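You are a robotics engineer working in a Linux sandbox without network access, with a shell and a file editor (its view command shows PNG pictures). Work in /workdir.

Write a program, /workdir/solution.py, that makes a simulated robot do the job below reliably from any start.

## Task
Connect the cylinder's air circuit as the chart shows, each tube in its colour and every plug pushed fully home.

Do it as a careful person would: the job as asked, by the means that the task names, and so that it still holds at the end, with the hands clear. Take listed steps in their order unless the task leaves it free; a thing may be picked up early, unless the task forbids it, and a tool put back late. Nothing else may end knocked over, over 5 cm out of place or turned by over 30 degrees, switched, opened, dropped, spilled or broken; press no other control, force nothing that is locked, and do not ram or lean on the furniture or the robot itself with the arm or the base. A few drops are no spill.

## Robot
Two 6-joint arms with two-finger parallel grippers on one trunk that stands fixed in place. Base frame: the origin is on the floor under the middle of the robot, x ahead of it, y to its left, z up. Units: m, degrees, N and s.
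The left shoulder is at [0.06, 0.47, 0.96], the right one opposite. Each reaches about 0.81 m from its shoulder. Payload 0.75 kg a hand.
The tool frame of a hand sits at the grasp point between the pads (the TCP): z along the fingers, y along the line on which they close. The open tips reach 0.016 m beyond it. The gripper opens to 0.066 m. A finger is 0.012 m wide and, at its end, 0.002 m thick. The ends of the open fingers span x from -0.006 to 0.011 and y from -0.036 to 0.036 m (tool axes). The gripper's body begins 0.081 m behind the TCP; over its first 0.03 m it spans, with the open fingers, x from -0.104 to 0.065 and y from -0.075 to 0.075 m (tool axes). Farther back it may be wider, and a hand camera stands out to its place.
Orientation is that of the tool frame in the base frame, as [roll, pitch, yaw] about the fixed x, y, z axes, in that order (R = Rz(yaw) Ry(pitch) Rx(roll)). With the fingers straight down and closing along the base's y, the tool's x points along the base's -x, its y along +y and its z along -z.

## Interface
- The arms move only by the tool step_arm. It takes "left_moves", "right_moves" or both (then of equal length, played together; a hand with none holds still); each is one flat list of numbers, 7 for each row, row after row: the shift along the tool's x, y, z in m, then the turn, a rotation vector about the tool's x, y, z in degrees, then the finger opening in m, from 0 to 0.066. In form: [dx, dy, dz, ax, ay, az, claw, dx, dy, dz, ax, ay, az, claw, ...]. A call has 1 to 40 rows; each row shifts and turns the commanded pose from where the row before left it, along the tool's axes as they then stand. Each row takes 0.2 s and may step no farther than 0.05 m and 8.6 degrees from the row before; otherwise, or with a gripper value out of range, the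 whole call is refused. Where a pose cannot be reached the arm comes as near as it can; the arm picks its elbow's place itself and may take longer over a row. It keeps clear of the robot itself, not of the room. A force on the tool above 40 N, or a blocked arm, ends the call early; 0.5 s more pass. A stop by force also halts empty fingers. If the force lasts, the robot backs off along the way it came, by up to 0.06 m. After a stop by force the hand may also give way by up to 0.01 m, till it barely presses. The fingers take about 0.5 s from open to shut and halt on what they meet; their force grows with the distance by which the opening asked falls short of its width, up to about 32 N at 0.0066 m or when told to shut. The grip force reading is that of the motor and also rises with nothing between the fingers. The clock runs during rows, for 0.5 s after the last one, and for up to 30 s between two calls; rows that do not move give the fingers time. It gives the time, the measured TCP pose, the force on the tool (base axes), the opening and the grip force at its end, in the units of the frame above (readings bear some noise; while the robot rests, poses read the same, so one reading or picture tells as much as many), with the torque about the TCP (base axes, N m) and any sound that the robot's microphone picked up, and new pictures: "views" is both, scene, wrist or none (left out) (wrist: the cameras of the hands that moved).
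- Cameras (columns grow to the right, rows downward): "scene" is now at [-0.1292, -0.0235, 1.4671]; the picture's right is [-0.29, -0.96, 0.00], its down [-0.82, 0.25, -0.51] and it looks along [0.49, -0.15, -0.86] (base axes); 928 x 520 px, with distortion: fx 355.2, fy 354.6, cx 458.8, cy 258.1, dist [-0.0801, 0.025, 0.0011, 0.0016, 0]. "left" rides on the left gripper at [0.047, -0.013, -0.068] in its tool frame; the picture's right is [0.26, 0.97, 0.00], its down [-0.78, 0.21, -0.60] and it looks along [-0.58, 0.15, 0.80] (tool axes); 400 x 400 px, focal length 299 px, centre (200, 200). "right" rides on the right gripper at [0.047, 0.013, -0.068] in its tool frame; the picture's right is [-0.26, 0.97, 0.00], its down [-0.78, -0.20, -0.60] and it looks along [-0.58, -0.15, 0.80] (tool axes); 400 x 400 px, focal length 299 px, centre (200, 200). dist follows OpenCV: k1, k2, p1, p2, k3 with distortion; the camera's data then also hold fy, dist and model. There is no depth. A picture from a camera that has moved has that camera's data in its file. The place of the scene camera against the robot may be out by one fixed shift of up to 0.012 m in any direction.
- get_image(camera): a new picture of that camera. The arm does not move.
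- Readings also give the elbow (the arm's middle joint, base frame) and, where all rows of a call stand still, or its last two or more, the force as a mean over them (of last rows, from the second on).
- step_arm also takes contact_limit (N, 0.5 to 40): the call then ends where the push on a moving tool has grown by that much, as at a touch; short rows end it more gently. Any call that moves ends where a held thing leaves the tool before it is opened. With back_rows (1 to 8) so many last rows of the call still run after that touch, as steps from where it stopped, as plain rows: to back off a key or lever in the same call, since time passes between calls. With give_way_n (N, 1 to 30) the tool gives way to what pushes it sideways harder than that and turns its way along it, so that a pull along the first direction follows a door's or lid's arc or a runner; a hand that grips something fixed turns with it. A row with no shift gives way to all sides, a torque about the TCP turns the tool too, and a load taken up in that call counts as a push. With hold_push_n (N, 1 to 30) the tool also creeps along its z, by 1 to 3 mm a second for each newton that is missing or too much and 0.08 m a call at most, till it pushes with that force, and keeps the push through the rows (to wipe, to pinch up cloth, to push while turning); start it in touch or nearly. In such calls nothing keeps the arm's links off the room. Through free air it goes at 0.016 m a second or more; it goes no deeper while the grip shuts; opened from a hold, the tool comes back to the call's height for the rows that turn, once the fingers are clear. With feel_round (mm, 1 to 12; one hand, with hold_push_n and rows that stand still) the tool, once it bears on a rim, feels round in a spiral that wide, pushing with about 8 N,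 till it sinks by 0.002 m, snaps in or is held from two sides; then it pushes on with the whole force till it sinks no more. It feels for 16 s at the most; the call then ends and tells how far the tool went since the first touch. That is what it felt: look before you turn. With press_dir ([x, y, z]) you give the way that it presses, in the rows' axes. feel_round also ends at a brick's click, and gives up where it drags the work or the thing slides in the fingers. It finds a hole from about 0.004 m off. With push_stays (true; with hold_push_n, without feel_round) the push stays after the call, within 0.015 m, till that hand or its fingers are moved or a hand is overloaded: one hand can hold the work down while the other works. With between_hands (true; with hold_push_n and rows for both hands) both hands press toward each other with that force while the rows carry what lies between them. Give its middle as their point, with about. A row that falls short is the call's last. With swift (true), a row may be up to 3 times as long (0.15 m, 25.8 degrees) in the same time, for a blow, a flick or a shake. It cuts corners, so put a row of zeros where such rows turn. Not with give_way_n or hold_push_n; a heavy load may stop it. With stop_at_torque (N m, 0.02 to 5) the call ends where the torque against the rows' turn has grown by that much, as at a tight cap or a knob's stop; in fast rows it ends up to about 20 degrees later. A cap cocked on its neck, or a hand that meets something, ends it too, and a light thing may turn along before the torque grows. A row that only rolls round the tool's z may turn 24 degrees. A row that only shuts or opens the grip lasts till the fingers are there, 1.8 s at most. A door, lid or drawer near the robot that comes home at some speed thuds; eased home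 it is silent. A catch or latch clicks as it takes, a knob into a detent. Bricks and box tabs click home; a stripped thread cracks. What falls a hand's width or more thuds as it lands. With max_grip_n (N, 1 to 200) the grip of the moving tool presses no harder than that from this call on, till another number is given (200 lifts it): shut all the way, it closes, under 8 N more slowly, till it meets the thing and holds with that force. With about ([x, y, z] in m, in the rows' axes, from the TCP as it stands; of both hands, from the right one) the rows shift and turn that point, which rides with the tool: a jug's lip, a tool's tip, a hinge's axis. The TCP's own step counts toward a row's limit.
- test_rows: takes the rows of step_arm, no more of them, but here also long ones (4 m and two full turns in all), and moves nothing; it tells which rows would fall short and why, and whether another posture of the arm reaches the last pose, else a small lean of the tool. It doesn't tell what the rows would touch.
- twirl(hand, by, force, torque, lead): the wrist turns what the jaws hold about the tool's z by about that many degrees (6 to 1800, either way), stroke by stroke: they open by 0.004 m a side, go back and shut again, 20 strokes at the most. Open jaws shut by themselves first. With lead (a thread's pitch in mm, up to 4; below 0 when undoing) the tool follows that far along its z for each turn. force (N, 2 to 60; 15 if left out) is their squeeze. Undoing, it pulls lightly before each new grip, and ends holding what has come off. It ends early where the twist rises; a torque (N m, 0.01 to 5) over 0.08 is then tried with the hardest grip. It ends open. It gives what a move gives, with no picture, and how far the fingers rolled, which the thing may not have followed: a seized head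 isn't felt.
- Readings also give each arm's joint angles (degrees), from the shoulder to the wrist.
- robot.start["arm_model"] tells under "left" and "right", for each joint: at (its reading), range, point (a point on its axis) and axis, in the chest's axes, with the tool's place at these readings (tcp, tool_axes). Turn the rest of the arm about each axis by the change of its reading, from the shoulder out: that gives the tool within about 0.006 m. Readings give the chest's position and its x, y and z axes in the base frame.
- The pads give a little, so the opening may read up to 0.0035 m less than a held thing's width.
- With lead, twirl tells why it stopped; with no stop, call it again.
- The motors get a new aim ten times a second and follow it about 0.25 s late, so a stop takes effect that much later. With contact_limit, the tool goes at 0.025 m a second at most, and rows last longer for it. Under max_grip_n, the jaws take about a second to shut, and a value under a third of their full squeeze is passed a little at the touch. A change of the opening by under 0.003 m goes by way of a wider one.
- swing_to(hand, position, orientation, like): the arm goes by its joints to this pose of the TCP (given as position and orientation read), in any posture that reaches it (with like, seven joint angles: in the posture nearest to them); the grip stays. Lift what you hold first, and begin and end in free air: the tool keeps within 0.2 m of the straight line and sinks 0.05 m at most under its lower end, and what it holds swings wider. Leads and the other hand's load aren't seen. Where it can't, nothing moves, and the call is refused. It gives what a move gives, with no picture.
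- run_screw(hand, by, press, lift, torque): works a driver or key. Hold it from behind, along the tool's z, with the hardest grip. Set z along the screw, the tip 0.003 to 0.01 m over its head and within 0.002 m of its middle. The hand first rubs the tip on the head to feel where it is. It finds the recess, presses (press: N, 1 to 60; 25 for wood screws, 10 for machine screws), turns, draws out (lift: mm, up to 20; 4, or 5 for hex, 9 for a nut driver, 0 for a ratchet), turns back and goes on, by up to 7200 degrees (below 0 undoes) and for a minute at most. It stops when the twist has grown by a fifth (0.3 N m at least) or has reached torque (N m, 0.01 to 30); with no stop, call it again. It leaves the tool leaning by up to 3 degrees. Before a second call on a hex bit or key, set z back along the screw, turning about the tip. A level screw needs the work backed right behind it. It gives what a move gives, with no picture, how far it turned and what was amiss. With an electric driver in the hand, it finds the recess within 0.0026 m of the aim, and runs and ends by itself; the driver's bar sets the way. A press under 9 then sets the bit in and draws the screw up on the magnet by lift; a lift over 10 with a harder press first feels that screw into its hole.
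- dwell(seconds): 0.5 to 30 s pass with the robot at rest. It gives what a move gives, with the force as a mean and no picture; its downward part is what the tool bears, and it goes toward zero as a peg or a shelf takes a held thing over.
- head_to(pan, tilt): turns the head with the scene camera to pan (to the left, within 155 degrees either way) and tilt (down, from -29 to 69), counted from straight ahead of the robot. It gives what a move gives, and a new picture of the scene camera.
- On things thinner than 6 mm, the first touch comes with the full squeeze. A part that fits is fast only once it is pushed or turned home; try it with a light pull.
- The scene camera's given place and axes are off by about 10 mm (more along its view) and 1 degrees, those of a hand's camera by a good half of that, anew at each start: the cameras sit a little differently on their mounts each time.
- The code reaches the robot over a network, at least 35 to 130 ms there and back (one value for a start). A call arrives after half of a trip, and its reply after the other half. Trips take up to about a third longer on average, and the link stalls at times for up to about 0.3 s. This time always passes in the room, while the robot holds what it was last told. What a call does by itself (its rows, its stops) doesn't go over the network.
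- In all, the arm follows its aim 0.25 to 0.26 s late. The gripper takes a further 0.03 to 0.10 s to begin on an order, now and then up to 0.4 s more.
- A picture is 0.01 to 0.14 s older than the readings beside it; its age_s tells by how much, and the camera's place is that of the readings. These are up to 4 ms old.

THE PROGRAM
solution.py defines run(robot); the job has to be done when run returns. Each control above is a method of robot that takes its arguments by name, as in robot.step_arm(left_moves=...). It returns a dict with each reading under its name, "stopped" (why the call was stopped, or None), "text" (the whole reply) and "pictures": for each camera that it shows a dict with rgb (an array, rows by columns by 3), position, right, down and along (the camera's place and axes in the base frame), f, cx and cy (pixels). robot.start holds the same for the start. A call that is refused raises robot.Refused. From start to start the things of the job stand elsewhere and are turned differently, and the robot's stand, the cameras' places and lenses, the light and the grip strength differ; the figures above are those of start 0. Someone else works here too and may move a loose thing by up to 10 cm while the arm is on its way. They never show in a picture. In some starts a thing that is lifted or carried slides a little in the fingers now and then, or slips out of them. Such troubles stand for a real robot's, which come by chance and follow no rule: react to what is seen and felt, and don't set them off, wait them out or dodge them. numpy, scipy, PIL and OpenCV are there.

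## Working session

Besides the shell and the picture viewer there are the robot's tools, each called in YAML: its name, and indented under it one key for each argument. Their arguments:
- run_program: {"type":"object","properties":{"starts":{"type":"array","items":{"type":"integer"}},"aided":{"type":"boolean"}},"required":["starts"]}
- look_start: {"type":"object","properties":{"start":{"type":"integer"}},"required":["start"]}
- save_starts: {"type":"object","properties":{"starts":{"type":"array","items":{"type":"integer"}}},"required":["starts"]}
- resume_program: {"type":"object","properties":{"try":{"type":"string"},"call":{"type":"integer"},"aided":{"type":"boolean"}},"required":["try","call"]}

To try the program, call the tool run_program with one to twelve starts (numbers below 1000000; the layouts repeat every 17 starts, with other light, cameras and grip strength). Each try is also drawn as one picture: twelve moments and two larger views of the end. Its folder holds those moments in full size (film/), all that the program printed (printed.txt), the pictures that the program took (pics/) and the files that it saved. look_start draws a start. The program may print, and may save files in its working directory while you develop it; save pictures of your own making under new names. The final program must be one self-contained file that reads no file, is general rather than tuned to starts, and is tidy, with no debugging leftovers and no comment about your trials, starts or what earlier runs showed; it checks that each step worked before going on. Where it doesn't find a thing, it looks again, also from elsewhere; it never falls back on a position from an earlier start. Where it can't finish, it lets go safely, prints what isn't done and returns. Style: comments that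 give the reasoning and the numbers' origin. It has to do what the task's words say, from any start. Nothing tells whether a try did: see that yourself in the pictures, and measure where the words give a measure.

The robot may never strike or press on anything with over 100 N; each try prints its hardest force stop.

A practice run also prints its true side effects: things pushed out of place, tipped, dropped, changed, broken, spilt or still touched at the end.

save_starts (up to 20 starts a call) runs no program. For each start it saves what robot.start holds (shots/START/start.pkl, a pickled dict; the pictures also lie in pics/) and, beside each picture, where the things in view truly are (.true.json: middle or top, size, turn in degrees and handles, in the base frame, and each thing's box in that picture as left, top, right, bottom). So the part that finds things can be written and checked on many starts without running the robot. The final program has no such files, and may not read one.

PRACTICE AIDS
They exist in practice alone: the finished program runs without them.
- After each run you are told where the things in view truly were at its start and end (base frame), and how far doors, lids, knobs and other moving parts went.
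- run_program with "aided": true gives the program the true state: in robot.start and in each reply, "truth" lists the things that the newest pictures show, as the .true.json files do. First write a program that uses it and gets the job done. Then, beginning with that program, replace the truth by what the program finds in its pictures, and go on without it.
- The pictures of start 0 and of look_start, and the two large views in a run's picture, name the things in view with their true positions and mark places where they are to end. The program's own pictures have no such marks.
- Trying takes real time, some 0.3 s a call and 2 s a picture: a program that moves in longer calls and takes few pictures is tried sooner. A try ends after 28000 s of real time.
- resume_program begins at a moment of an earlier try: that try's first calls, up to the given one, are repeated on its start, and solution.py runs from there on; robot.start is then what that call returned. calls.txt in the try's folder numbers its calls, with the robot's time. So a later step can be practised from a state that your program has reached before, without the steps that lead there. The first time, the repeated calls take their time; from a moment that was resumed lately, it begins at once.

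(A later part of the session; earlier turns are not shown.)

```bash
cd /workdir; cat dev/parts/40_vision.py
```

```text
# ---------------------------------------------------------------------------------------------------- Vision

# Coloured spots on the board, from the top of port M14: the ports' collars, the button and the main valve's body.
BOARD_MARKS = {
    "blue": np.array(list(PORTS.values())) - UP * 0.003,
    "green": np.array([(50, 186, -1)]) / 1000,
    "teal": np.array([(30, -15, -13), (30, -65, -13), (-5, -22, -13), (-20, -92, -13), (-42, -85, -13)]) / 1000}
# Coloured spots of the chart's drawing, in mm to the left of the middle of its foot and above it.
CHART_MARKS = {colour: np.array([(h * CHART_LEAN, y, h) for y, h in spots]) / 1000 for colour, spots in {
    "green": [(150, 123)], "teal": [(-58, 63), (-142, 60), (-113, 86)], "yellow": [(23, 127), (-9, 104)],
    "blue": [(142, 155), (183, 121), (42, 53), (-42, 43)],
    "red": [(27, 179), (-31, 158), (-89, 136), (-138, 144)]}.items()}
# A plug's look from afar, as (distance ahead of its middle in mm, distance aside, weight): colour on the sleeve
# and on the tube behind it, none beside them or on the metal ahead. A perfect plug matches 1.5, a bare tube 0.8.
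PLUG_PATTERN = np.array([(s, t, 1 / 12) for s in (-2.5, -7, -11.5, -16) for t in (-4, 0, 4)]
                        + [(s, 0, 0.5 / 3) for s in (-23, -27, -31)]
                        + [(s, t, -0.8 / 6) for s in (-3, -9, -15) for t in (-10, 10)]
                        + [(s, t, -0.6 / 5) for s, t in ((4, -4), (4, 4), (7, 0), (11, 0), (16, 0))]
                        + [(s, t, -0.4 / 4) for s in (-24, -29) for t in (-6.5, 6.5)])
# How many points of the plug's edge model lie on its sleeve, and how many on sleeve and stem, which are round.
SLEEVE_POINTS, ROUND_POINTS = 28, 44


def lookup(image, pixels):
    """Values of an image at these pixels; zero outside it."""
    flat = np.clip(pixels, -9, 9999).astype(np.float32).reshape(-1, pixels.shape[-2], 2)
    return cv2.remap(image, flat, None, cv2.INTER_LINEAR).reshape(pixels.shape[:-1] + image.shape[2:])


def edge_normals(pixels):
    """From pairs of pixels along edges, the first of each pair and the edge's normal there."""
    return pixels[:, ::2], unit(pixels[:, 1::2] - pixels[:, ::2])[..., ::-1] * [-1, 1]


def edge_pairs(a, b, count):
    """Points spread along the edge from `a` to `b`, each with a point just beyond it that gives the direction."""
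    return [a + np.outer([i, i + 0.1], b - a) / (count + 1) for i in range(1, count + 1)]


class View:
    """A picture with its camera, whose place and axes can be corrected by a shift and a turn in its own frame."""

    def __init__(self, picture, shift=(0, 0, 0), turn=NO_TURN):
        axes = np.column_stack([picture[key] for key in ("right", "down", "along")])
        self.place, self.axes = picture["position"] + axes @ shift, axes @ turn
        self.focal = np.array([picture["f"], picture.get("fy", picture["f"])])
        self.centre = np.array([picture["cx"], picture["cy"]]) - 0.5
        self.distortion = np.array(picture.get("dist", np.zeros(5)), float)
        rgb = picture["rgb"].astype(np.float32)
        # Bench, board and wall are grey, so the nearly grey pixels give the camera's colour cast.
        high = rgb.max(2)
        grey = (high - rgb.min(2) < 0.25 * high) & (high > 70) & (high < 245)
        if grey.sum() > 500:
            rgb /= np.median(rgb[grey] / rgb[grey].mean(1, keepdims=True), 0)
        r, g, b = np.moveaxis(rgb, 2, 0)
        self.rgb, self.light, self.edge_maps = rgb, rgb.max(2), {}
        # Each tint is about zero on grey and on the other colours, and is scaled so that on its own
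        # colour it equals the brightness.
        self.tint = {"red": (r - 1.3 * g + 0.3 * b) / 0.8, "yellow": (np.minimum(r, g) - b) / 0.7,
                     "blue": (b - np.maximum(r, g)) / 0.5, "teal": (g - r - np.abs(g - b)) / 0.55,
                     "green": (g - np.maximum(r, b)) / 0.45}

    def share(self, colour, blur=0.6):
        """How much of each pixel has this colour, from 0 to 1, whether in light or in shade."""
        return cv2.GaussianBlur(np.clip(self.tint[colour] / (self.light + 8), 0, 1), (0, 0), blur)

    def shares(self, colours, blur, point):
        """The share of each of these colours, blurred by a length that is taken at the distance of `point`."""
        return {colour: self.share(colour, blur / self.pixel_size(point)) for colour in colours}

    def edges(self, blur):
        """Crests of the colour gradient, from 0 to 1, as vectors at twice its angle, so that its sign drops out."""
        if blur not in self.edge_maps:
            # The square root evens out the grain between light and shade.
            image = cv2.GaussianBlur(np.sqrt(self.rgb + 8), (0, 0), blur)
            x, y = (cv2.Sobel(image, -1, *order) * blur / 8 for order in ((1, 0), (0, 1)))
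            size = np.sqrt((x * x + y * y).sum(2)) + 1e-6
            crest = (size / (cv2.dilate(size, np.ones((3, 3))) + 0.02)) ** 2 * size / (size + 0.15)
            doubled = np.dstack([(x * x - y * y).sum(2), 2 * (x * y).sum(2)])
            self.edge_maps[blur] = doubled * (crest / size**2)[..., None]
        return self.edge_maps[blur]

    def project(self, points):
        local = (points - self.place) @ self.axes
        x, y = np.moveaxis(local[..., :2] / np.maximum(local[..., 2:], 1e-3), -1, 0)
        if self.distortion.any():
            k1, k2, p1, p2, k3 = self.distortion
            rr = x * x + y * y
            radial = 1 + rr * (k1 + rr * (k2 + rr * k3))
            x, y = (x * radial + 2 * p1 * x * y + p2 * (rr + 2 * x * x),
                    y * radial + p1 * (rr + 2 * y * y) + 2 * p2 * x * y)
        return np.stack([x, y], -1) * self.focal + self.centre

    def shows(self, pixels, margin=0):
        return np.all((margin <= pixels) & (pixels <= np.array(self.light.shape[::-1]) - 1 - margin), -1)

    def sample(self, image, points):
        return lookup(image, self.project(points))

    def rays(self, pixels):
        plain = ((pixels - self.centre) / self.focal).reshape(-1, 1, 2)
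        flat = cv2.undistortPoints(plain, np.eye(3), self.distortion)[:, 0]
        return unit(np.c_[flat, np.ones(len(flat))] @ self.axes.T)

    def pixel_size(self, point):
        return (point - self.place) @ self.axes[:, 2] / self.focal[0]


def climb(score, spread, stages, firmness, count=600):
    """Parameters near zero that give the best score, found by the cross-entropy method.

    `score` takes rows of parameters and a stage, from coarse to fine. `spread` is how far each
    parameter is expected from zero; straying by that much costs `firmness` of the score.
    """
    random = np.random.default_rng(0)
    mean, scatter = np.zeros(len(spread)), np.eye(len(spread))
    for stage in stages:
        guesses = random.multivariate_normal(mean, scatter, count, method="cholesky")
        value = score(guesses * spread, stage) - firmness * (guesses**2).sum(1)
        best = guesses[np.argsort(-value)[:count // 12]] - mean
        mean, scatter = mean + best.mean(0), 0.75 * best.T @ best / len(best) + 0.25 * scatter
    return mean * spread


def camera_shift(view, place, axes, gap):
    """How far a hand camera sits from its given place, by the outline of the last 11 mm of the black fingers."""
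    front, rear = FINGERTIP + [0, gap / 2, 0]
    outline = [front + [0.0024, 0.0062, -0.011], front + [0, 0.002, 0], front, rear, rear + [-0.0027, 0, -0.011]]
    pairs = np.array([pair for edge in zip(outline, outline[1:], (6, 1, 6, 4)) for pair in edge_pairs(*edge)])
    points = place + np.r_[pairs, pairs[:, ::-1] * [1, -1, 1]].reshape(-1, 3) @ axes.T
    # All that is brighter than 110 is simply not finger.
    light = np.sqrt(np.minimum(cv2.GaussianBlur(view.light, (0, 0), 0.6), 110) / 110)

    def score(shifts, width):
        pixels, outward = edge_normals(view.project(points - (shifts @ view.axes.T)[:, None]))
        return np.mean([lookup(light, pixels + outward * w) - lookup(light, pixels - outward * w)
                        for w in (width / 2, width)], (0, 2))

    return climb(score, np.array([0.005, 0.005, 0.012]), [16] * 3 + [8] * 4 + [4] * 4 + [1.5] * 8, 0.002, 2400)


def marks_match(view, shares, marks, place):
    """Mean share of the right colour at a thing's marks, where `place` carries them from the thing's frame."""
    return np.concatenate([view.sample(shares[colour], place(spots)) for colour, spots in marks.items()], -1).mean(-1)


def find_marked(view, marks, xs, ys, height, yaws):
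    """Match, place and yaw of the thing with these marks, searched for all over the ranges `xs` and `ys`."""
    grid = np.stack(np.meshgrid(np.arange(*xs, 0.004), np.arange(*ys, 0.004), [height]), -1).reshape(-1, 1, 3)
    shares = view.shares(marks, 0.005, grid.mean((0, 1)))
    match = np.array([marks_match(view, shares, marks, lambda spots: grid + spots @ rot_z(yaw).T) for yaw in yaws])
    i, j = np.unravel_index(match.argmax(), match.shape)
    return match[i, j], grid[j, 0], yaws[i]


def find_chart(view, origin):
    """Match, foot and yaw of the chart, which stands behind the board."""
    xs, ys = origin[0] + np.array([0.12, 0.42]), origin[1] + np.array([-0.3, 0.35])
    return find_marked(view, CHART_MARKS, xs, ys, TABLE, range(-12, 13, 2))


def fit_board(view, origin, pivot, shift, turn):
    """Place of port M14, turn about `pivot` that brings the board onto its picture, and how well it matches.

    `shift` and `turn` are the errors to be expected.
    """
    blurs = [0.012] * 3 + [0.008] * 4 + [0.005] * 6 + [0.0035] * 10
    shares = {blur: view.shares(BOARD_MARKS, blur, origin) for blur in set(blurs)}

    def score(guesses, blur):
        origins, turns = origin + guesses[:, None, :3], Rotation.from_rotvec(guesses[:, 3:]).inv().as_matrix()
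        return marks_match(view, shares[blur], BOARD_MARKS, lambda spots: pivot + (origins + spots - pivot) @ turns)

    best = climb(score, np.repeat([shift, np.radians(turn)], 3), blurs, 0.001, 2400)
    return origin + best[:3], rot_about(best[3:]), score(best[None], blurs[-1])[0]


def fit_port(view, port, spread, depth, name=None):
    """Middle of a port's top, from its blue collar and the light ring round its bore, and how well they match.

    It is expected within `spread` of `port` across the line of sight, and within `depth` along it.
    Given its `name`, the rest of the board has to fit round it, so that no neighbour is taken for it.
    """
    around = np.array([heading(a) for a in range(0, 360, 15)])
    ray, side = unit(port - view.place), unit(np.cross(UP, port - view.place))
    sight, reach = np.array([side, np.cross(side, ray), ray]), np.array([spread, spread, depth])
    flanks = np.array([sign * side * COLLAR_RADIUS - UP * down for sign in (-1, 1) for down in (0.002, 0.004, 0.006)])
    outline = np.r_[around * COLLAR_RADIUS, around * BORE_RING_RADIUS, flanks]
    outward = np.r_[around, -around, np.repeat([-side, side], 3, 0)]
    tubes = cv2.dilate((view.share("red") + view.share("yellow") > 0.35).astype(np.float32), np.ones((3, 3)))

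    def contrast(image, places, width, used):
        """How much bluer it is just inside the outline than just outside.

        The picture's border must not count as an edge. What a tube in front hides counts as a faint one.
        """
        inner, outer = (view.project(places[:, None] + outline[used] + outward[used] * w) for w in (-width, width))
        step = (lookup(image, inner) - lookup(image, outer)) * (view.shows(inner) & view.shows(outer))
        return (step + (0.15 - step) * np.maximum(lookup(tubes, inner), lookup(tubes, outer))).mean(1)

    # First the best place on a grid that reaches twice as far as expected, then the exact edges.
    counts = (2 * reach / [0.0008, 0.0008, 0.005] + 0.5).astype(int)
    grid = np.stack(np.meshgrid(*[np.arange(-n, n + 1) * 2 / max(n, 1) for n in counts]), -1).reshape(-1, 3)
    grid = grid[np.linalg.norm(grid, axis=1) <= 2]
    places = port + grid * reach @ sight
    rough = contrast(view.share("blue", 1.2), places, 0.0016, slice(0, None, 2)) - 0.02 * (grid**2).sum(1)
    if name:
        shares = view.shares(BOARD_MARKS, 0.002, port)
        rough += 2 * marks_match(view, shares, BOARD_MARKS, lambda spots: places[:, None] - PORTS[name] + spots)
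    port = places[rough.argmax()]
    used = view.shows(view.project(port + outline), 6)
    # With less than a third of the outline in the picture, the middle would be a guess.
    if used.sum() < 16:
        return port, 0
    tint = cv2.GaussianBlur(view.tint["blue"], (0, 0), 0.6)
    tint /= max(np.percentile(view.sample(tint, port + around * (COLLAR_RADIUS + BORE_RING_RADIUS) / 2), 85), 30)
    port = port + climb(lambda shifts, width: contrast(tint, port + shifts @ sight, width, used),
                        np.minimum(reach, [0.002, 0.002, 0.004]), [0.0012] * 5 + [0.0007] * 12, 0.0005) @ sight
    return port, contrast(view.share("blue"), port[None], 0.0012, used)[0]


def refine_board(view, origin, turn, pivot):
    """Like fit_board, but exact, from single ports in a hand camera's view. The third value is how many agree."""
    layout = np.array(list(PORTS.values()))

    def places(pose):
        return pivot + (pose[:3] + layout - pivot) @ rot_about(pose[3:]).T

    def misses(pose, pixels, seen):
        # A turn of 0.15 rad weighs as much as a pixel; that only matters if few ports are seen.
        return np.r_[(view.project(places(pose)) - pixels)[seen].ravel(), pose[3:] / 0.15]

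    pose = np.r_[origin, rot_vector(turn)]
    for spread in (0.008, 0.003):
        ports, matches = zip(*(fit_port(view, port, spread, spread) for port in places(pose)))
        pixels, seen = view.project(np.array(ports)), np.array(matches) > 0.13
        pose = least_squares(misses, pose, loss="soft_l1", x_scale=0.01, args=(pixels, seen)).x
    agree = seen & (np.linalg.norm(view.project(places(pose)) - pixels, axis=1) < 2)
    return pose[:3], rot_about(pose[3:]), agree.sum()


def plug_model():
    """Pairs of points along a plug's edges, with x toward the eye and z toward the tip: sleeve, stem, hex nut.

    An edge is given by its ends, as (radius in mm, degrees round, mm ahead of the middle), and a number of points.
    """
    r, back, nut, end = np.array([PLUG_RADIUS, -SLEEVE, TIP - STEM, TIP]) * 1000
    sleeve = [(r, 86, 0), (r, 86, back + 3), (4.5, 86, back), (2.8, 86, back)]
    sleeve += [(radius, -angle, ahead) for radius, angle, ahead in reversed(sleeve)] + [(r, 0, 0), sleeve[0]]
    edges = list(zip(sleeve, sleeve[1:], (8, 2, 1, 0, 1, 2, 8, 3, 3)))
    for side in (-1, 1):
        edges.append(((2.9, 88 * side, nut + 1.5), (2.9, 88 * side, end - 0.6), 6))
        edges.append(((2.4, 0, end), (2.4, 45 * side, end), 2))
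    edges += [((7.5, a, ahead), (7.5, a + 60, ahead), 4) for a in (-90, -30, 30) for ahead in (0, nut)]
    edges += [((7.5, a, 0), (7.5, a, nut), 3) for a in (-90, -30, 30, 90)]
    pairs = []
    for *ends, count in edges:
        pairs += edge_pairs(*(heading(angle) * radius + UP * ahead for radius, angle, ahead in ends), count)
    return np.array(pairs) / 1000


PLUG_MODEL = plug_model()


def plug_edges(view, middles, tips, rolls, count=None):
    """Pixels on the edges of plugs in these poses, and the edges' normals there, outward on the sleeve."""
    aside = unit(np.cross(tips, middles - view.place))
    near = np.cross(tips, aside)
    c, s = np.cos(rolls)[:, None], np.sin(rolls)[:, None]
    facing, rolled = np.stack([near, aside, tips], 1), np.stack([c * near + s * aside, c * aside - s * near, tips], 1)
    round_parts, nut = (part.reshape(-1, 3) for part in np.split(PLUG_MODEL[:count], [ROUND_POINTS]))
    return edge_normals(view.project(middles[:, None] + np.concatenate([round_parts @ facing, nut @ rolled], 1)))


def fit_plug(view, colour, plug, shift, turn):
    """A plug that is expected within `shift` and `turn` of this one, and how well it matches (0.35 to 0.6 if clear).

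    The sleeve's colour finds it. Its pitch toward the camera only shows in the nut, so a second fit takes all edges.
    """
    share, size = view.share(colour), view.pixel_size(plug.middle)
    aside = unit(np.cross(plug.tip, plug.middle - view.place))
    across = np.array([aside, np.cross(aside, plug.tip)])

    def poses(guesses):
        sight = np.array([aside, unit(plug.middle - view.place), plug.tip])
        return plug.middle + guesses[:, :3] @ sight, unit(plug.tip + guesses[:, 3:5] @ across), guesses[:, 5]

    def colour_step(guesses, width):
        pixels, outward = plug_edges(view, *poses(guesses), SLEEVE_POINTS)
        outward *= max(width / size, 1.3)
        return (lookup(share, pixels - outward) - lookup(share, pixels + outward)).mean(1)

    def edge_strength(guesses, blur):
        pixels, normals = plug_edges(view, *poses(guesses))
        x, y = np.moveaxis(normals, -1, 0)
        doubled = np.stack([x * x - y * y, 2 * x * y], -1)
        return np.maximum((lookup(view.edges(blur), pixels) * doubled).sum(-1), 0).mean(1)

    spread = np.r_[np.broadcast_to(shift, 3), np.radians([turn, 3, 1])]
    middles, tips, _ = poses(climb(colour_step, spread, [0.002] * 4 + [0.001] * 8, 0.003)[None])
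    plug = Plug(middles[0], tips[0])
    spread = np.r_[0.0005, 0.004, 0.0005, np.radians([1.5, 7, 15])]
    best = climb(edge_strength, spread, [1.6] * 5 + [1.0] * 6 + [0.7] * 12, 0.0005, 1200)[None]
    middles, tips, _ = poses(best)
    return Plug(middles[0], tips[0]), min(edge_strength(best, 0.7)[0], colour_step(best, 0.001)[0])


def find_plugs(view, colour, bench, locate, tips, size):
    """Loose plugs of a colour as (match, plug), the best first.

    `locate` gives the place of a sleeve that is seen along a ray, or None. `tips` are the
    directions in which it may point, and `size` is about what a pixel spans there.
    """
    share = view.share(colour, 0.4)
    for point in bench.fixed_colour(colour):
        if view.pixel_size(point) > 1e-4:
            centre, radius = np.round(view.project(point) * 8).astype(int), int(8 * 0.009 / view.pixel_size(point))
            cv2.circle(share, centre, radius, 0, -1, shift=3)
    # Blurred by 4 mm, a sleeve stands out from its thinner tube.
    blurred = cv2.GaussianBlur(share, (0, 0), np.clip(0.004 / size, 1.2, 12))
    peaks = np.argwhere((blurred > 0.3) & (blurred == cv2.dilate(blurred, np.ones((5, 5)))))[:, ::-1]
    nudges = np.array([(x, y, 0) for x in range(-4, 5, 2) for y in range(-4, 5, 2)]) @ view.axes.T / 1000
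    ahead, aside = PLUG_PATTERN[:, :1] / 1000 + SLEEVE_CENTRE, PLUG_PATTERN[:, 1:2] / 1000
    found, distinct = [], []
    for ray in view.rays(peaks.astype(float)) if len(peaks) else ():
        sleeve = locate(ray)
        if sleeve is None:
            continue
        pattern = tips[:, None] * ahead + unit(np.cross(tips, ray))[:, None] * aside
        match = view.sample(share, sleeve + nudges[:, None, None] + pattern) @ PLUG_PATTERN[:, 2]
        i, j = np.unravel_index(match.argmax(), match.shape)
        sleeve = locate(unit(sleeve + nudges[i] - view.place))
        if sleeve is not None:
            found.append((match[i, j], Plug(sleeve + tips[j] * SLEEVE_CENTRE, tips[j])))
    for match, plug in sorted(found, key=lambda pair: -pair[0]):
        if all(distance(plug.middle, other.middle) > 0.02 for _, other in distinct):
            distinct.append((match, plug))
    return distinct


def find_lying(view, colour, bench):
    """Plugs that lie anywhere on the bench, taken to rest on whatever stands there."""
    levels = np.arange(PARTS_TOP, TABLE - 0.001, -0.002)

    def resting_on(level, ray):
        return view.place + np.multiply.outer((level + PLUG_RADIUS - view.place[2]) / ray[2], ray)

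    def locate(ray):
        if ray[2] > -0.25:
            return None
        # If the ray meets a part's side, the plug overhangs that part's edge. Nothing lies on what is above the ports.
        tops = bench.height(resting_on(levels, ray))
        top = tops[np.argmax(tops >= levels - 0.001)]
        return resting_on(min(top, PARTS_TOP), ray) if top <= PORT_TOP else None

    size = (view.place[2] - TABLE) / max(-view.axes[2, 2], 0.6) / view.focal[0]
    return find_plugs(view, colour, bench, locate, np.array([heading(a) for a in range(0, 360, 10)]), size)


def find_near(view, colour, bench, expected, within, axis):
    """The plug that is seen best within this distance of an expected one, perhaps turned about `axis`; or None."""
    sleeve = sleeve_of(expected)

    def locate(ray):
        place = view.place + ray * (ray @ (sleeve - view.place))
        return place if distance(place, sleeve) < within else None

    tips = np.array([rot_about(axis * np.radians(a)) @ expected.tip for a in range(0, 360, 10)])
    for rough, plug in find_plugs(view, colour, bench, locate, tips, view.pixel_size(sleeve))[:3]:
        # The colours tell the distance only roughly, so the fit is made twice.
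        for depth in (within / 2, 0.004):
            plug, match = fit_plug(view, colour, plug, (0.003, depth, 0.003), 8)
        dbg('  near %.2f %.2f' % (rough, match), mm(plug[0] - expected.middle), 'yaw %.0f->%.0f pitch %.0f' % (bearing(expected.tip), bearing(plug[1]), np.degrees(np.arcsin(plug[1][2])))) #D
        dbg_pic(view, 'near', [plug[0], plug[0] + plug[1] * TIP, plug[0] - plug[1] * SLEEVE], [expected.middle]) #D
        # A bend of tube passes neither test well. A plug passes one of them amply, even if it is partly hidden.
        if (rough > 0.8 and match > 0.25) or (rough > 0.6 and match > 0.33):
            return plug
    dbg_pic(view, 'notfound', [], [expected.middle]) #D
    return None


def stands_in(view, bench, name):
    """How much of the right colour shows where a port's plug would have its sleeve, give or take 3 mm."""
    steps = (-0.003, 0, 0.003)
    nudges = np.array(list(product(steps, steps, [0])))
    sleeve = bench.port(name) + list(product([0], steps, (0.014, 0.018, 0.022)))
    return view.sample(view.share(PORT_COLOUR[name]), sleeve + nudges[:, None]).mean(1).max()


def shows_plugged(view, bench, name):
    """Whether a plug stands in a port. Its sleeve gives about 0.8; a blue collar or a tube gives at most 0.6."""
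    return stands_in(view, bench, name) > 0.68


def gaps_between(view, colour, points):
    """For each two points, the widest break in pixels, up to 30, on the best way between them along this colour."""
    away = cv2.distanceTransform((view.share(colour, 0.4) < 0.17).astype(np.uint8), cv2.DIST_L2, 5)
    columns, rows = np.clip(np.round(view.project(np.array(points))), 0, np.array(away.shape[::-1]) - 1).astype(int).T
    gaps = np.zeros((len(points), len(points)))
    for reach in range(1, 16):
        parts = cv2.connectedComponents((away <= reach).astype(np.uint8))[1][rows, columns]
        gaps += 2 * ((parts[:, None] != parts) | (parts == 0))
    return gaps
```

```bash
cd /workdir; cat dev/parts/50_hand.py
```

```text
# ---------------------------------------------------------------------------------------------------- The hands

# A port in clear view matches 0.35 to 0.7; what is no port matches up to 0.2.
NO_PORT, LEAST_PORT = 0.2, 0.27
# From right above, a port lies on the picture's border. So it is measured from behind and beside, where it shows
# whole next to the plug. A tube may hang in the way, so each attempt looks from another place and settles for
# a poorer match. As (behind, outward, above, least match), for the plug's tip.
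LOOKOUTS = ((0.035, 0.013, 0.018, 0.38), (0.045, -0.016, 0.026, 0.33),
            (0.03, 0.022, 0.014, 0.3), (0.05, 0, 0.03, LEAST_PORT))
# Both arms reach this point with ease, and a plug that hangs there is above all that stands on the board.
MEETING_POINT = np.array([0.33, 0, 0.88])
# The finger gap reads 11.5 mm on a sleeve, 13.5 on a nut, about 5 on a stem or tube, and under 3 on nothing.
EMPTY_GAP, SLEEVE_GAP, WIDEST_GAP = 0.003, 0.0102, 0.0145


class Hand(Arm):
    """An arm with its camera, and what it can do with a plug."""

    def __init__(self, robot, hand):
        super().__init__(robot, hand)
        self.outward = 1 if hand == "left" else -1
        given = View(robot.start["pictures"][hand])
        self.camera_place, self.camera_axes = (given.place - self.place) @ self.axes, self.axes.T @ given.axes
        # How far the camera truly sits from its given place, and the single estimates of that.
        self.shift, self.shifts = np.zeros(3), [camera_shift(given, self.place, self.axes, self.gap)]
        # How the board appears to this arm in its plugging posture: shifted by `offset`, turned by `tilt`.
        self.offset, self.tilt = np.zeros(3), NO_TURN
        # The held plug in the tool frame, how it was grasped, and which way it last slid off a port.
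        self.held, self.grasp, self.slid = None, None, np.zeros(3)

    def look(self, tilt=NO_TURN):
        """A new view, with a known error of the hand's orientation taken out. It also tells where the hand now is."""
        view = View(self.robot.get_image(camera=self.hand)["pictures"][self.hand])
        self.axes = view.axes @ self.camera_axes.T
        self.place = view.place - self.axes @ self.camera_place
        self.joints = with_wrist_fixed(self.hand, self.joints, self.place)
        if not self.held and len(self.shifts) < 12:
            # Something dark behind a fingertip spoils an estimate, so the one that most others agree with is taken.
            self.shifts.append(camera_shift(view, self.place, self.axes, self.gap))
            self.shift = min(self.shifts, key=lambda one: sum(min(distance(one, o), 0.002) for o in self.shifts))
            dbg('  shift', mm(self.shifts[-1]), mm(self.shift)) #D
        view.place = self.place + tilt.T @ (view.place + view.axes @ self.shift - self.place)
        view.axes = tilt.T @ view.axes
        return view

    def carry(self, bench, place, axes, height=0.0, step=0.04):
        """Up, across and down to a pose, crossing at `height` or as much higher as clears the bench by 0.02 m."""
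        def is_clear(joints):
            return bench.clearance(self.hand, *forward(self.hand, joints)[:2], self.opening) > 0.02

        def plan():
            goal = inverse(self.hand, place, axes, self.joints)
            if goal is None:
                return None
            for level in (height or min(self.place[2], place[2])) + np.arange(0, 0.25, 0.02):
                up = self.path_to(at_height(self.place, max(self.place[2], level)), self.joints, self.joints, step)
                across = self.path_to(at_height(place, max(place[2], level)), goal, up[-1], step)
                if all(map(is_clear, up[-1:] + across[:-1])):
                    break
            return up + across + self.path_to(place, goal, across[-1], ROW_SHIFT / 2)

        return self.pursue(plan)

    def park(self, bench):
        """Out of the scene camera's way, and of the other arm's."""
        place, axes = np.array([0.3, 0.5 * self.outward, 1.1]), leaning(-30 * self.outward, 10)
        if distance(self.place, place) > 0.03:
            # Down among the plugs there is no room to open wide.
            if self.place[2] > 0.9:
                self.opening = WIDE_OPEN
            if bench:
                self.carry(bench, place, axes, 1.0, 0.048)
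            self.swing(inverse(self.hand, place, axes))
            self.set_fingers(WIDE_OPEN)

    def study_fingers(self, openings):
        """Looks at the empty fingers at these openings, and so in front of different things. Gives the last view."""
        for opening in openings:
            self.set_fingers(opening, rows=2)
            view = self.look()
        return view

    def survey(self, bench):
        """Learns where this arm's readings put the board, from nearly its plugging posture. True if it is seen."""
        # Three ports fit any pose; only more than that are a check.
        centre, most = bench.origin + BOARD_MIDDLE, 3
        self.study_fingers((0.045, 0.025))
        for turn in (0, 15, -15):
            azimuth = self.azimuth_to(centre) + turn
            self.carry(bench, centre - heading(azimuth) * 0.17 + UP * 0.13, leaning(azimuth, 25))
            view = self.study_fingers((WIDE_OPEN,) if turn else (0.025, 0.045, WIDE_OPEN))
            origin, tilt, _ = fit_board(view, bench.origin, self.place, 0.012, 1.5)
            origin, tilt, count = refine_board(view, origin, tilt, self.place)
            dbg('survey', self.hand, 'shift', mm(self.shift), mm(origin - bench.origin), deg(tilt), count) #D
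            dbg_pic(view, 'survey', [self.place + tilt @ (origin + p - self.place) for p in PORTS.values()]) #D
            if count > most and distance(origin, bench.origin) < 0.05:
                self.offset, self.tilt, most = origin - bench.origin, tilt, count
            if most > 5:
                break
        return most > 3

    def look_over(self, bench, spot):
        """A view of the bench round a spot, in the board's frame, from this arm's side."""
        azimuth = self.azimuth_to(spot)
        self.carry(bench, spot - heading(azimuth) * 0.16 + UP * 0.18, leaning(azimuth, 5))
        view = self.look(self.tilt)
        view.place = view.place - self.offset
        return view

    def see_lying(self, bench, colour, expected, within):
        """The plug that lies within this distance of an expected one, as this hand sees it; or None."""
        view = self.look()
        plug = find_near(view, colour, bench, expected, within, UP)
        if plug:
            # A finger that hides part of the sleeve makes it look thin, and so too far off.
            ray = unit(plug.middle - view.place)
            beyond = (plug.middle - expected.middle) @ ray
            if beyond > 0.7 * within:
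                return Plug(plug.middle - ray * beyond, plug.tip)
        return plug

    def see_held(self, view, colour, tilt=NO_TURN):
        """Finds the plug between the fingers anew, as it may have slid. False if none is there."""
        axes = tilt.T @ self.axes
        expected = Plug(self.place + axes @ self.held.middle, axes @ self.held.tip)
        for shift, turn in ((0.002, 4), (0.006, 10)):
            plug, match = fit_plug(view, colour, expected, shift, turn)
            dbg('  held %.2f gap %.4f' % (match, self.gap), seat_text(Plug((plug.middle - self.place) @ axes, plug.tip @ axes))) #D
            if match > 0.3:
                self.held = Plug((plug.middle - self.place) @ axes, plug.tip @ axes)
                return True
        dbg_pic(view, 'notheld') #D
        return False

    def grip(self, colour, grasp, lift):
        """Shuts the fingers, lifts, and checks that they hold the plug. Lets go if they do not."""
        self.grasp, self.held = grasp, seat(grasp.slant, grasp.flipped)
        self.set_fingers(0.0)
        holds = (EMPTY_GAP if grasp.along else SLEEVE_GAP) < self.gap < WIDEST_GAP
        if holds and lift:
            holds = self.follow([self.nearby(self.place + UP * lift)])
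        # Held by its stem or tube, a plug is only fetched out, and need not be measured.
        if holds and (grasp.along or self.see_held(self.look(), colour)):
            return True
        dbg('  missed, gap', self.gap) #D
        self.let_go()
        return False

    def let_go(self):
        """Opens a little and draws the fingers back along themselves, then up."""
        self.held = None
        self.set_fingers(GRASP_OPENING)
        back = self.place - self.axes[:, 2] * 0.035 + UP * 0.01
        self.follow([self.nearby(back), self.nearby(back + UP * 0.04)])

    def inspect(self, bench, colour, plug, grasp):
        """Looks at a lying plug from above its grasp; gives it as this hand sees it, or None."""
        place, axes = grasp_pose(plug, grasp._replace(along=0))
        self.opening = 0.05
        if not self.carry(bench, place + UP * 0.07, axes, 0.95):
            return None
        # The errors of the scene camera and of this arm's readings may add up to 0.035 m.
        return self.see_lying(bench, colour, plug, 0.035)

    def pick(self, bench, colour, plug, grasp):
        """Takes up a plug that this hand has inspected. False, with the hand empty, if that fails."""
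        def pose(plug, grasp):
            # Following a tip that is raised by more than 5 degrees would bring the gripper's motor down on the table.
            tip = unit(heading(bearing(plug.tip)) + UP * np.clip(plug.tip[2], -0.26, 0.09))
            return grasp_pose(Plug(plug.middle, tip), grasp)

        # The fingers are wider open for the close look, so as not to hide the sleeve.
        self.opening = 0.033
        place, axes = pose(plug, grasp._replace(along=0))
        plug = self.travel(place + UP * 0.022, axes) and self.see_lying(bench, colour, plug, 0.015)
        if not plug:
            return False
        self.opening, place = grasp.opening, pose(plug, grasp)[0]
        if grasp.opening < GRASP_OPENING:
            self.set_fingers(grasp.opening)
            self.settle(place + UP * 0.02, 0.001, 0.003)
        if self.settle(place + UP * 0.009, 0.001, 0.003):
            self.follow([self.nearby(place)], press=0)
            if self.place[2] > place[2] + 0.001 and self.force[2] < 8:
                self.follow([self.nearby(place)], press=2)
        dbg('  down', mm(self.place - place), self.force) #D
        # Any higher, and the fingertips would not reach the plug's axis: they have landed on something.
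        return self.place[2] < place[2] + 0.007 and not self.reply["stopped"] and self.grip(colour, grasp, 0.025)

    def see_upright(self, bench, colour, plug, azimuth, within, steady):
        """A plug that hangs or stands near this one, or None. It may swing, so it is seen twice within `steady`."""
        for look in range(6):
            view, before = self.look(self.tilt), plug
            plug = find_near(view, colour, bench, before, max(within / (1 + look), 0.015), heading(azimuth))
            if not plug or angle_between(plug.tip, -UP) > 45:
                return None
            if look and distance(plug.middle, before.middle) < steady:
                break
            self.wait(0.8)
        return plug

    def take_upright(self, bench, colour, plug, azimuth, slant, stages):
        """Grips a plug that hangs or stands tip down. `stages` are (distance to look from, how far off it may be)."""
        ahead = heading(azimuth)
        for stage, (short, within) in enumerate(stages):
            axes = leaning(azimuth, slant + np.degrees(np.arcsin(-plug.tip @ ahead)))
            place, axes = plug.middle - axes @ seat(slant).middle + (UP * 0.3 - ahead) * short, self.tilt @ axes
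            arrived = self.travel(place, axes, 0.015) if stage else self.carry(bench, place, axes)
            plug = arrived and self.see_upright(bench, colour, plug, azimuth, within, 0.002 + short / 20)
            if not plug:
                return False
        place = plug.middle - self.tilt.T @ self.axes @ seat(slant).middle
        return self.settle(place, 0.001, 0.001) and self.grip(colour, Grasp(0, self.hand, slant), 0)

    def to_tip(self, axes):
        """From the TCP to the held plug's tip, when the tool's axes read so."""
        return self.tilt.T @ axes @ (self.held.middle + self.held.tip * TIP)

    def tip_place(self):
        return self.place + self.to_tip(self.axes)

    def slant(self):
        return np.degrees(np.arctan2(self.held.tip[0], self.held.tip[2]))

    def holds_well(self):
        """Whether the plug still sits so that it can be plugged in: within 8 degrees of the ways that are planned."""
        return self.gap > 0.008 and self.slant() < max(PLUGGING_SLANTS) + 8 and abs(self.held.tip[1]) < 0.14

    def plugging_axes(self, azimuth, dip=0):
        """Tool axes with the held plug pointing down, or the hand dipped from that by some degrees."""
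        return self.tilt @ leaning(azimuth, self.slant() - dip)

    def hang(self, bench, point):
        """Lifts the whole tube, brings its free plug to hang at this point, and lets its swinging die down."""
        place, azimuth = hanging_pose(self.hand, point)
        done = self.carry(bench, place, self.plugging_axes(azimuth), 1.15)
        self.wait(2)
        return done

    def take_over(self, bench, colour, giver):
        """Takes the free plug of the tube that the other hand holds, in mid-air, and then the whole tube."""
        azimuth, stages = self.azimuth_to(MEETING_POINT), ((0.13, 0.12), (0.04, 0.03), (0, 0.02))
        if not giver.hang(bench, MEETING_POINT):
            return False
        if not self.take_upright(bench, colour, Plug(MEETING_POINT, -UP), azimuth, 53, stages):
            return False
        # The hands now change heights, so that the plug which is let go already hangs from its tube.
        if self.travel(at_height(self.place - heading(azimuth) * 0.08, 1.17), self.axes):
            giver.travel(at_height(giver.place, 0.925), giver.axes)
        if self.gap < EMPTY_GAP:
            self.let_go()
            return False
        giver.let_go()
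        giver.park(bench)
        return True

    def lay_tail(self, bench, site, port):
        """Sets the tube's free plug down beyond a site, from where it then trails toward the port."""
        midway = at_height(0.45 * landing(site) + 0.55 * port, 0.96)
        axes = self.plugging_axes(self.azimuth_to(midway))
        return self.hang(bench, over_landing(site)) and self.travel(midway, axes, 0.015)

    def lay_at(self, bench, site, grasp, height):
        """Lowers the held plug onto a site. It comes from behind, so that its tube trails. True if it got there."""
        place, axes = grasp_pose(site, grasp)
        starts = [place - site.tip * back + UP * (0.07 + back / 2) for back in (0.1, 0.05, 0)]
        above = next((point for point in starts if within_reach(self.hand, point, axes)), starts[-1])
        if not (self.carry(bench, above, axes, height) and self.travel(place + UP * 0.02, axes)):
            return False
        self.follow([self.nearby(place + UP * 0.004)])
        return True

    def put_down(self, bench, anchor, ways):
        """Lays the held plug where it is well grasped in one of these ways, or else where this hand gets it again."""
        way = Way(0, self.hand, self.grasp.slant, self.grasp.flipped)
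        for wanted in (ways, ways_of(self.hand, CARRYING_WAYS)):
            _, site = laying_site(bench, resting_sites(bench, anchor, wanted), way) or (0, None)
            dbg('  put down', site and (mm(site.middle - bench.origin)[:2], round(bearing(site.tip))), self.gap) #D
            # A loose tube is lifted clear of the board; one that is plugged in would not reach so high.
            if site and self.gap > EMPTY_GAP and self.lay_at(bench, site, Grasp(*way), 0.88 if anchor else 1.1):
                break
        self.let_go()

    def lookout(self, bench, name, azimuth, step, row):
        """Place of the held plug's tip, and dip of the hand, to see a port from a `step` off it (ahead, left, up).

        The tip keeps above whatever stands there. As far as the arm allows, the hand dips until the port
        is `row` pixels inside the picture, whose middle is row 200 at a focal length of 299.
        """
        point = bench.port(name) + rot_z(azimuth) @ step
        point[2] = max(point[2], bench.height(point, 0.012) + 0.006)
        point, port, chosen = point + self.offset, bench.port(name) + self.offset, 0
        for dip in range(0, 19, 3):
            axes = self.plugging_axes(azimuth, dip)
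            place, chosen_axes = point - self.to_tip(axes), self.tilt.T @ axes
            if not within_reach(self.hand, place, axes):
                break
            chosen, camera = dip, place + chosen_axes @ (self.camera_place + self.camera_axes @ self.shift)
            _, down, along = (port - camera) @ chosen_axes @ self.camera_axes
            if down / along > (row - 200) / 299:
                break
        return point, chosen

    def move_tip(self, azimuth, target, dip):
        """Brings the held plug's tip to a place close by, pointing straight down but for the hand's dip."""
        def plan():
            turn = np.cross(self.tilt.T @ self.axes @ self.held.tip, rot_z(azimuth) @ rot_y(dip) @ -UP)
            return [self.nearby(target - rot_about(turn) @ self.to_tip(self.axes), turn)]

        return self.pursue(plan)

    def see_port(self, bench, colour, name, spread, depth, best):
        """Looks at the held plug and the port, and corrects the board's offset by it. Gives the best match so far."""
        view, expected = self.look(self.tilt), bench.port(name) + self.offset
        if not self.see_held(view, colour, self.tilt):
            return best
        port, match = fit_port(view, expected, spread, depth, name)
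        dbg('  port', name, '%.2f' % match, mm(port - bench.port(name) - self.offset), 'tip', mm(self.tip_place() - port), 'tilt', (mm(self.tilt.T @ self.axes @ self.held.tip)[:2] * 0.057).round(1)) #D
        dbg_pic(view, 'port' + name, [port + heading(a) * 0.0075 for a in range(0, 360, 30)], [self.tip_place()]) #D
        if match < LEAST_PORT:
            return best
        # A partly hidden port still shows its direction well, but not its distance.
        best, ray = max(best, match), unit(port - view.place)
        trust = ((match - NO_PORT) / (best - NO_PORT)) ** 2
        self.offset = port - bench.port(name) - ray * (ray @ (port - expected)) * (1 - trust)
        return best

    def insert(self, bench, colour, name):
        """Pushes the held plug into a port, which is then plugged or doubtful, and lets go. Else it keeps the plug."""
        azimuth, best = approach(bench, self.hand, name, max(self.grasp.slant, self.slant() - 5)), 0
        self.slid = np.zeros(3)
        for behind, aside, above, least in LOOKOUTS:
            if azimuth is None or not self.holds_well():
                return
            point, dip = self.lookout(bench, name, azimuth, [-behind, aside * self.outward, above], 50)
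            axes = self.plugging_axes(azimuth, dip)
            if not self.carry(bench, point - self.to_tip(axes), axes, 0.86):
                return
            # From the survey's posture to this one, the arm's error may have changed by 20 mm.
            best = self.see_port(bench, colour, name, *((0.004, 0.006) if best else (0.013, 0.01)), best)
            closer = self.lookout(bench, name, azimuth, [-0.018, aside * self.outward, 0.007], 32)
            if not (best and self.holds_well() and self.move_tip(azimuth, *closer)):
                continue
            best = self.see_port(bench, colour, name, 0.002, 0.004, best)
            if best < least or not self.move_tip(azimuth, bench.port(name) + self.offset + UP * 0.006, 0):
                continue
            self.see_port(bench, colour, name, 0.0015, 0.0002, best)
            # A plug that has slipped out of the fingers here may have been left standing in the port.
            if (self.find_bore(bench.port(name) + self.offset) and self.push_home()) or self.gap < EMPTY_GAP:
                (bench.plugged if self.snapped else bench.doubtful).add(name)
                self.let_go()
                return

    def find_bore(self, port):
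        """From just above a port, lowers the held plug's stem into its bore. If it misses, rises and gives False."""
        # If the stem slid off the collar before, it had been set down too far that way.
        place, self.snapped = port - self.slid * 0.002 - self.to_tip(self.axes), False
        self.settle(place + UP * 0.004)
        dbg('  settled', mm(self.tip_place() - port)) #D
        self.follow([self.nearby(place - UP * 0.006)], press=0)
        dbg('  touch', mm(self.tip_place() - port), self.force) #D
        touch = (self.tip_place() - port)[2]
        if touch > -0.004:
            self.feel_round()
            dbg('  felt', mm(self.tip_place() - port), self.force, (self.reply['stopped'] or '')[28:60]) #D
        # In the bore, the tip reads within 1 mm to the side and, as the arm yields, 2.5 +- 2 mm ahead. What
        # sinks three or four times as far out has slid down beside the port.
        miss = self.tip_place() - port
        ahead, aside, height = miss @ rot_z(bearing(self.axes[:, 2]))
        sunk, centred = height < max(touch, -0.001) - 0.003, abs(ahead - 0.0025) < 0.007 and abs(aside) < 0.005
        if self.snapped or (sunk and centred):
            return True
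        self.slid = heading(bearing(miss)) * (not centred)
        return not self.draw_up()

    def draw_up(self):
        """Pulls the held plug up, rocking it, until its stem is clear of a bore. False if it stays fast."""
        lever, low = self.to_tip(self.axes), self.place[2]
        for force in (3, 6, 9, 12):
            self.bear(-force, lever, 6)
            dbg('  pull', force, mm(self.place[2] - low), (self.force @ rot_z(bearing(self.axes[:, 2]))).round(1)) #D
            if self.place[2] > low + STEM:
                self.resume()
                self.follow([self.nearby(at_height(self.place, low + 0.045))])
                if not self.command_known:
                    self.swing(self.wanted)
                return True
        return False

    def push_home(self):
        """Pushes the held plug, which stands in a bore, until it snaps; else draws it out. True if it stays in."""
        lever = self.to_tip(self.axes)
        z0 = self.place.copy() #D

        def push(*steps):
            for force, sway in steps:
                if not self.snapped:
                    self.bear(force, lever, sway)
                    dbg('  bear', force, sway, mm((self.place - z0) @ rot_z(bearing(self.axes[:, 2]))), (self.force @ rot_z(bearing(self.axes[:, 2]))).round(1)) #D

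        # The latch takes about 10 N. A plug that needs more is bound by a side force, which swaying frees.
        # Above 18 N it starts to slide in the fingers, so that is kept for one that will not come out either.
        push((9, 0), (12, 0), (12, 9), (15, 9), (18, 9))
        if not self.snapped and self.draw_up():
            return False
        push((12, 9), (17, 9), (22, 6))
        self.bear(0, lever)
        self.resume()
        return True

    def push_again(self, bench, colour, name, slant):
        """Grips a doubtful plug where it stands. If it now snaps, or again cannot be drawn out, it is home."""
        plug = Plug(bench.port(name) + self.offset + UP * (TIP - STEM + 0.002), -UP)
        azimuth = approach(bench, self.hand, name, slant)
        self.opening, self.snapped = GRASP_OPENING, False
        if not self.take_upright(bench, colour, plug, azimuth, slant, ((0.035, 0.02), (0.01, 0.012))):
            return
        if self.push_home():
            bench.plugged.add(name)
            self.let_go()
        else:
            self.insert(bench, colour, name)
```

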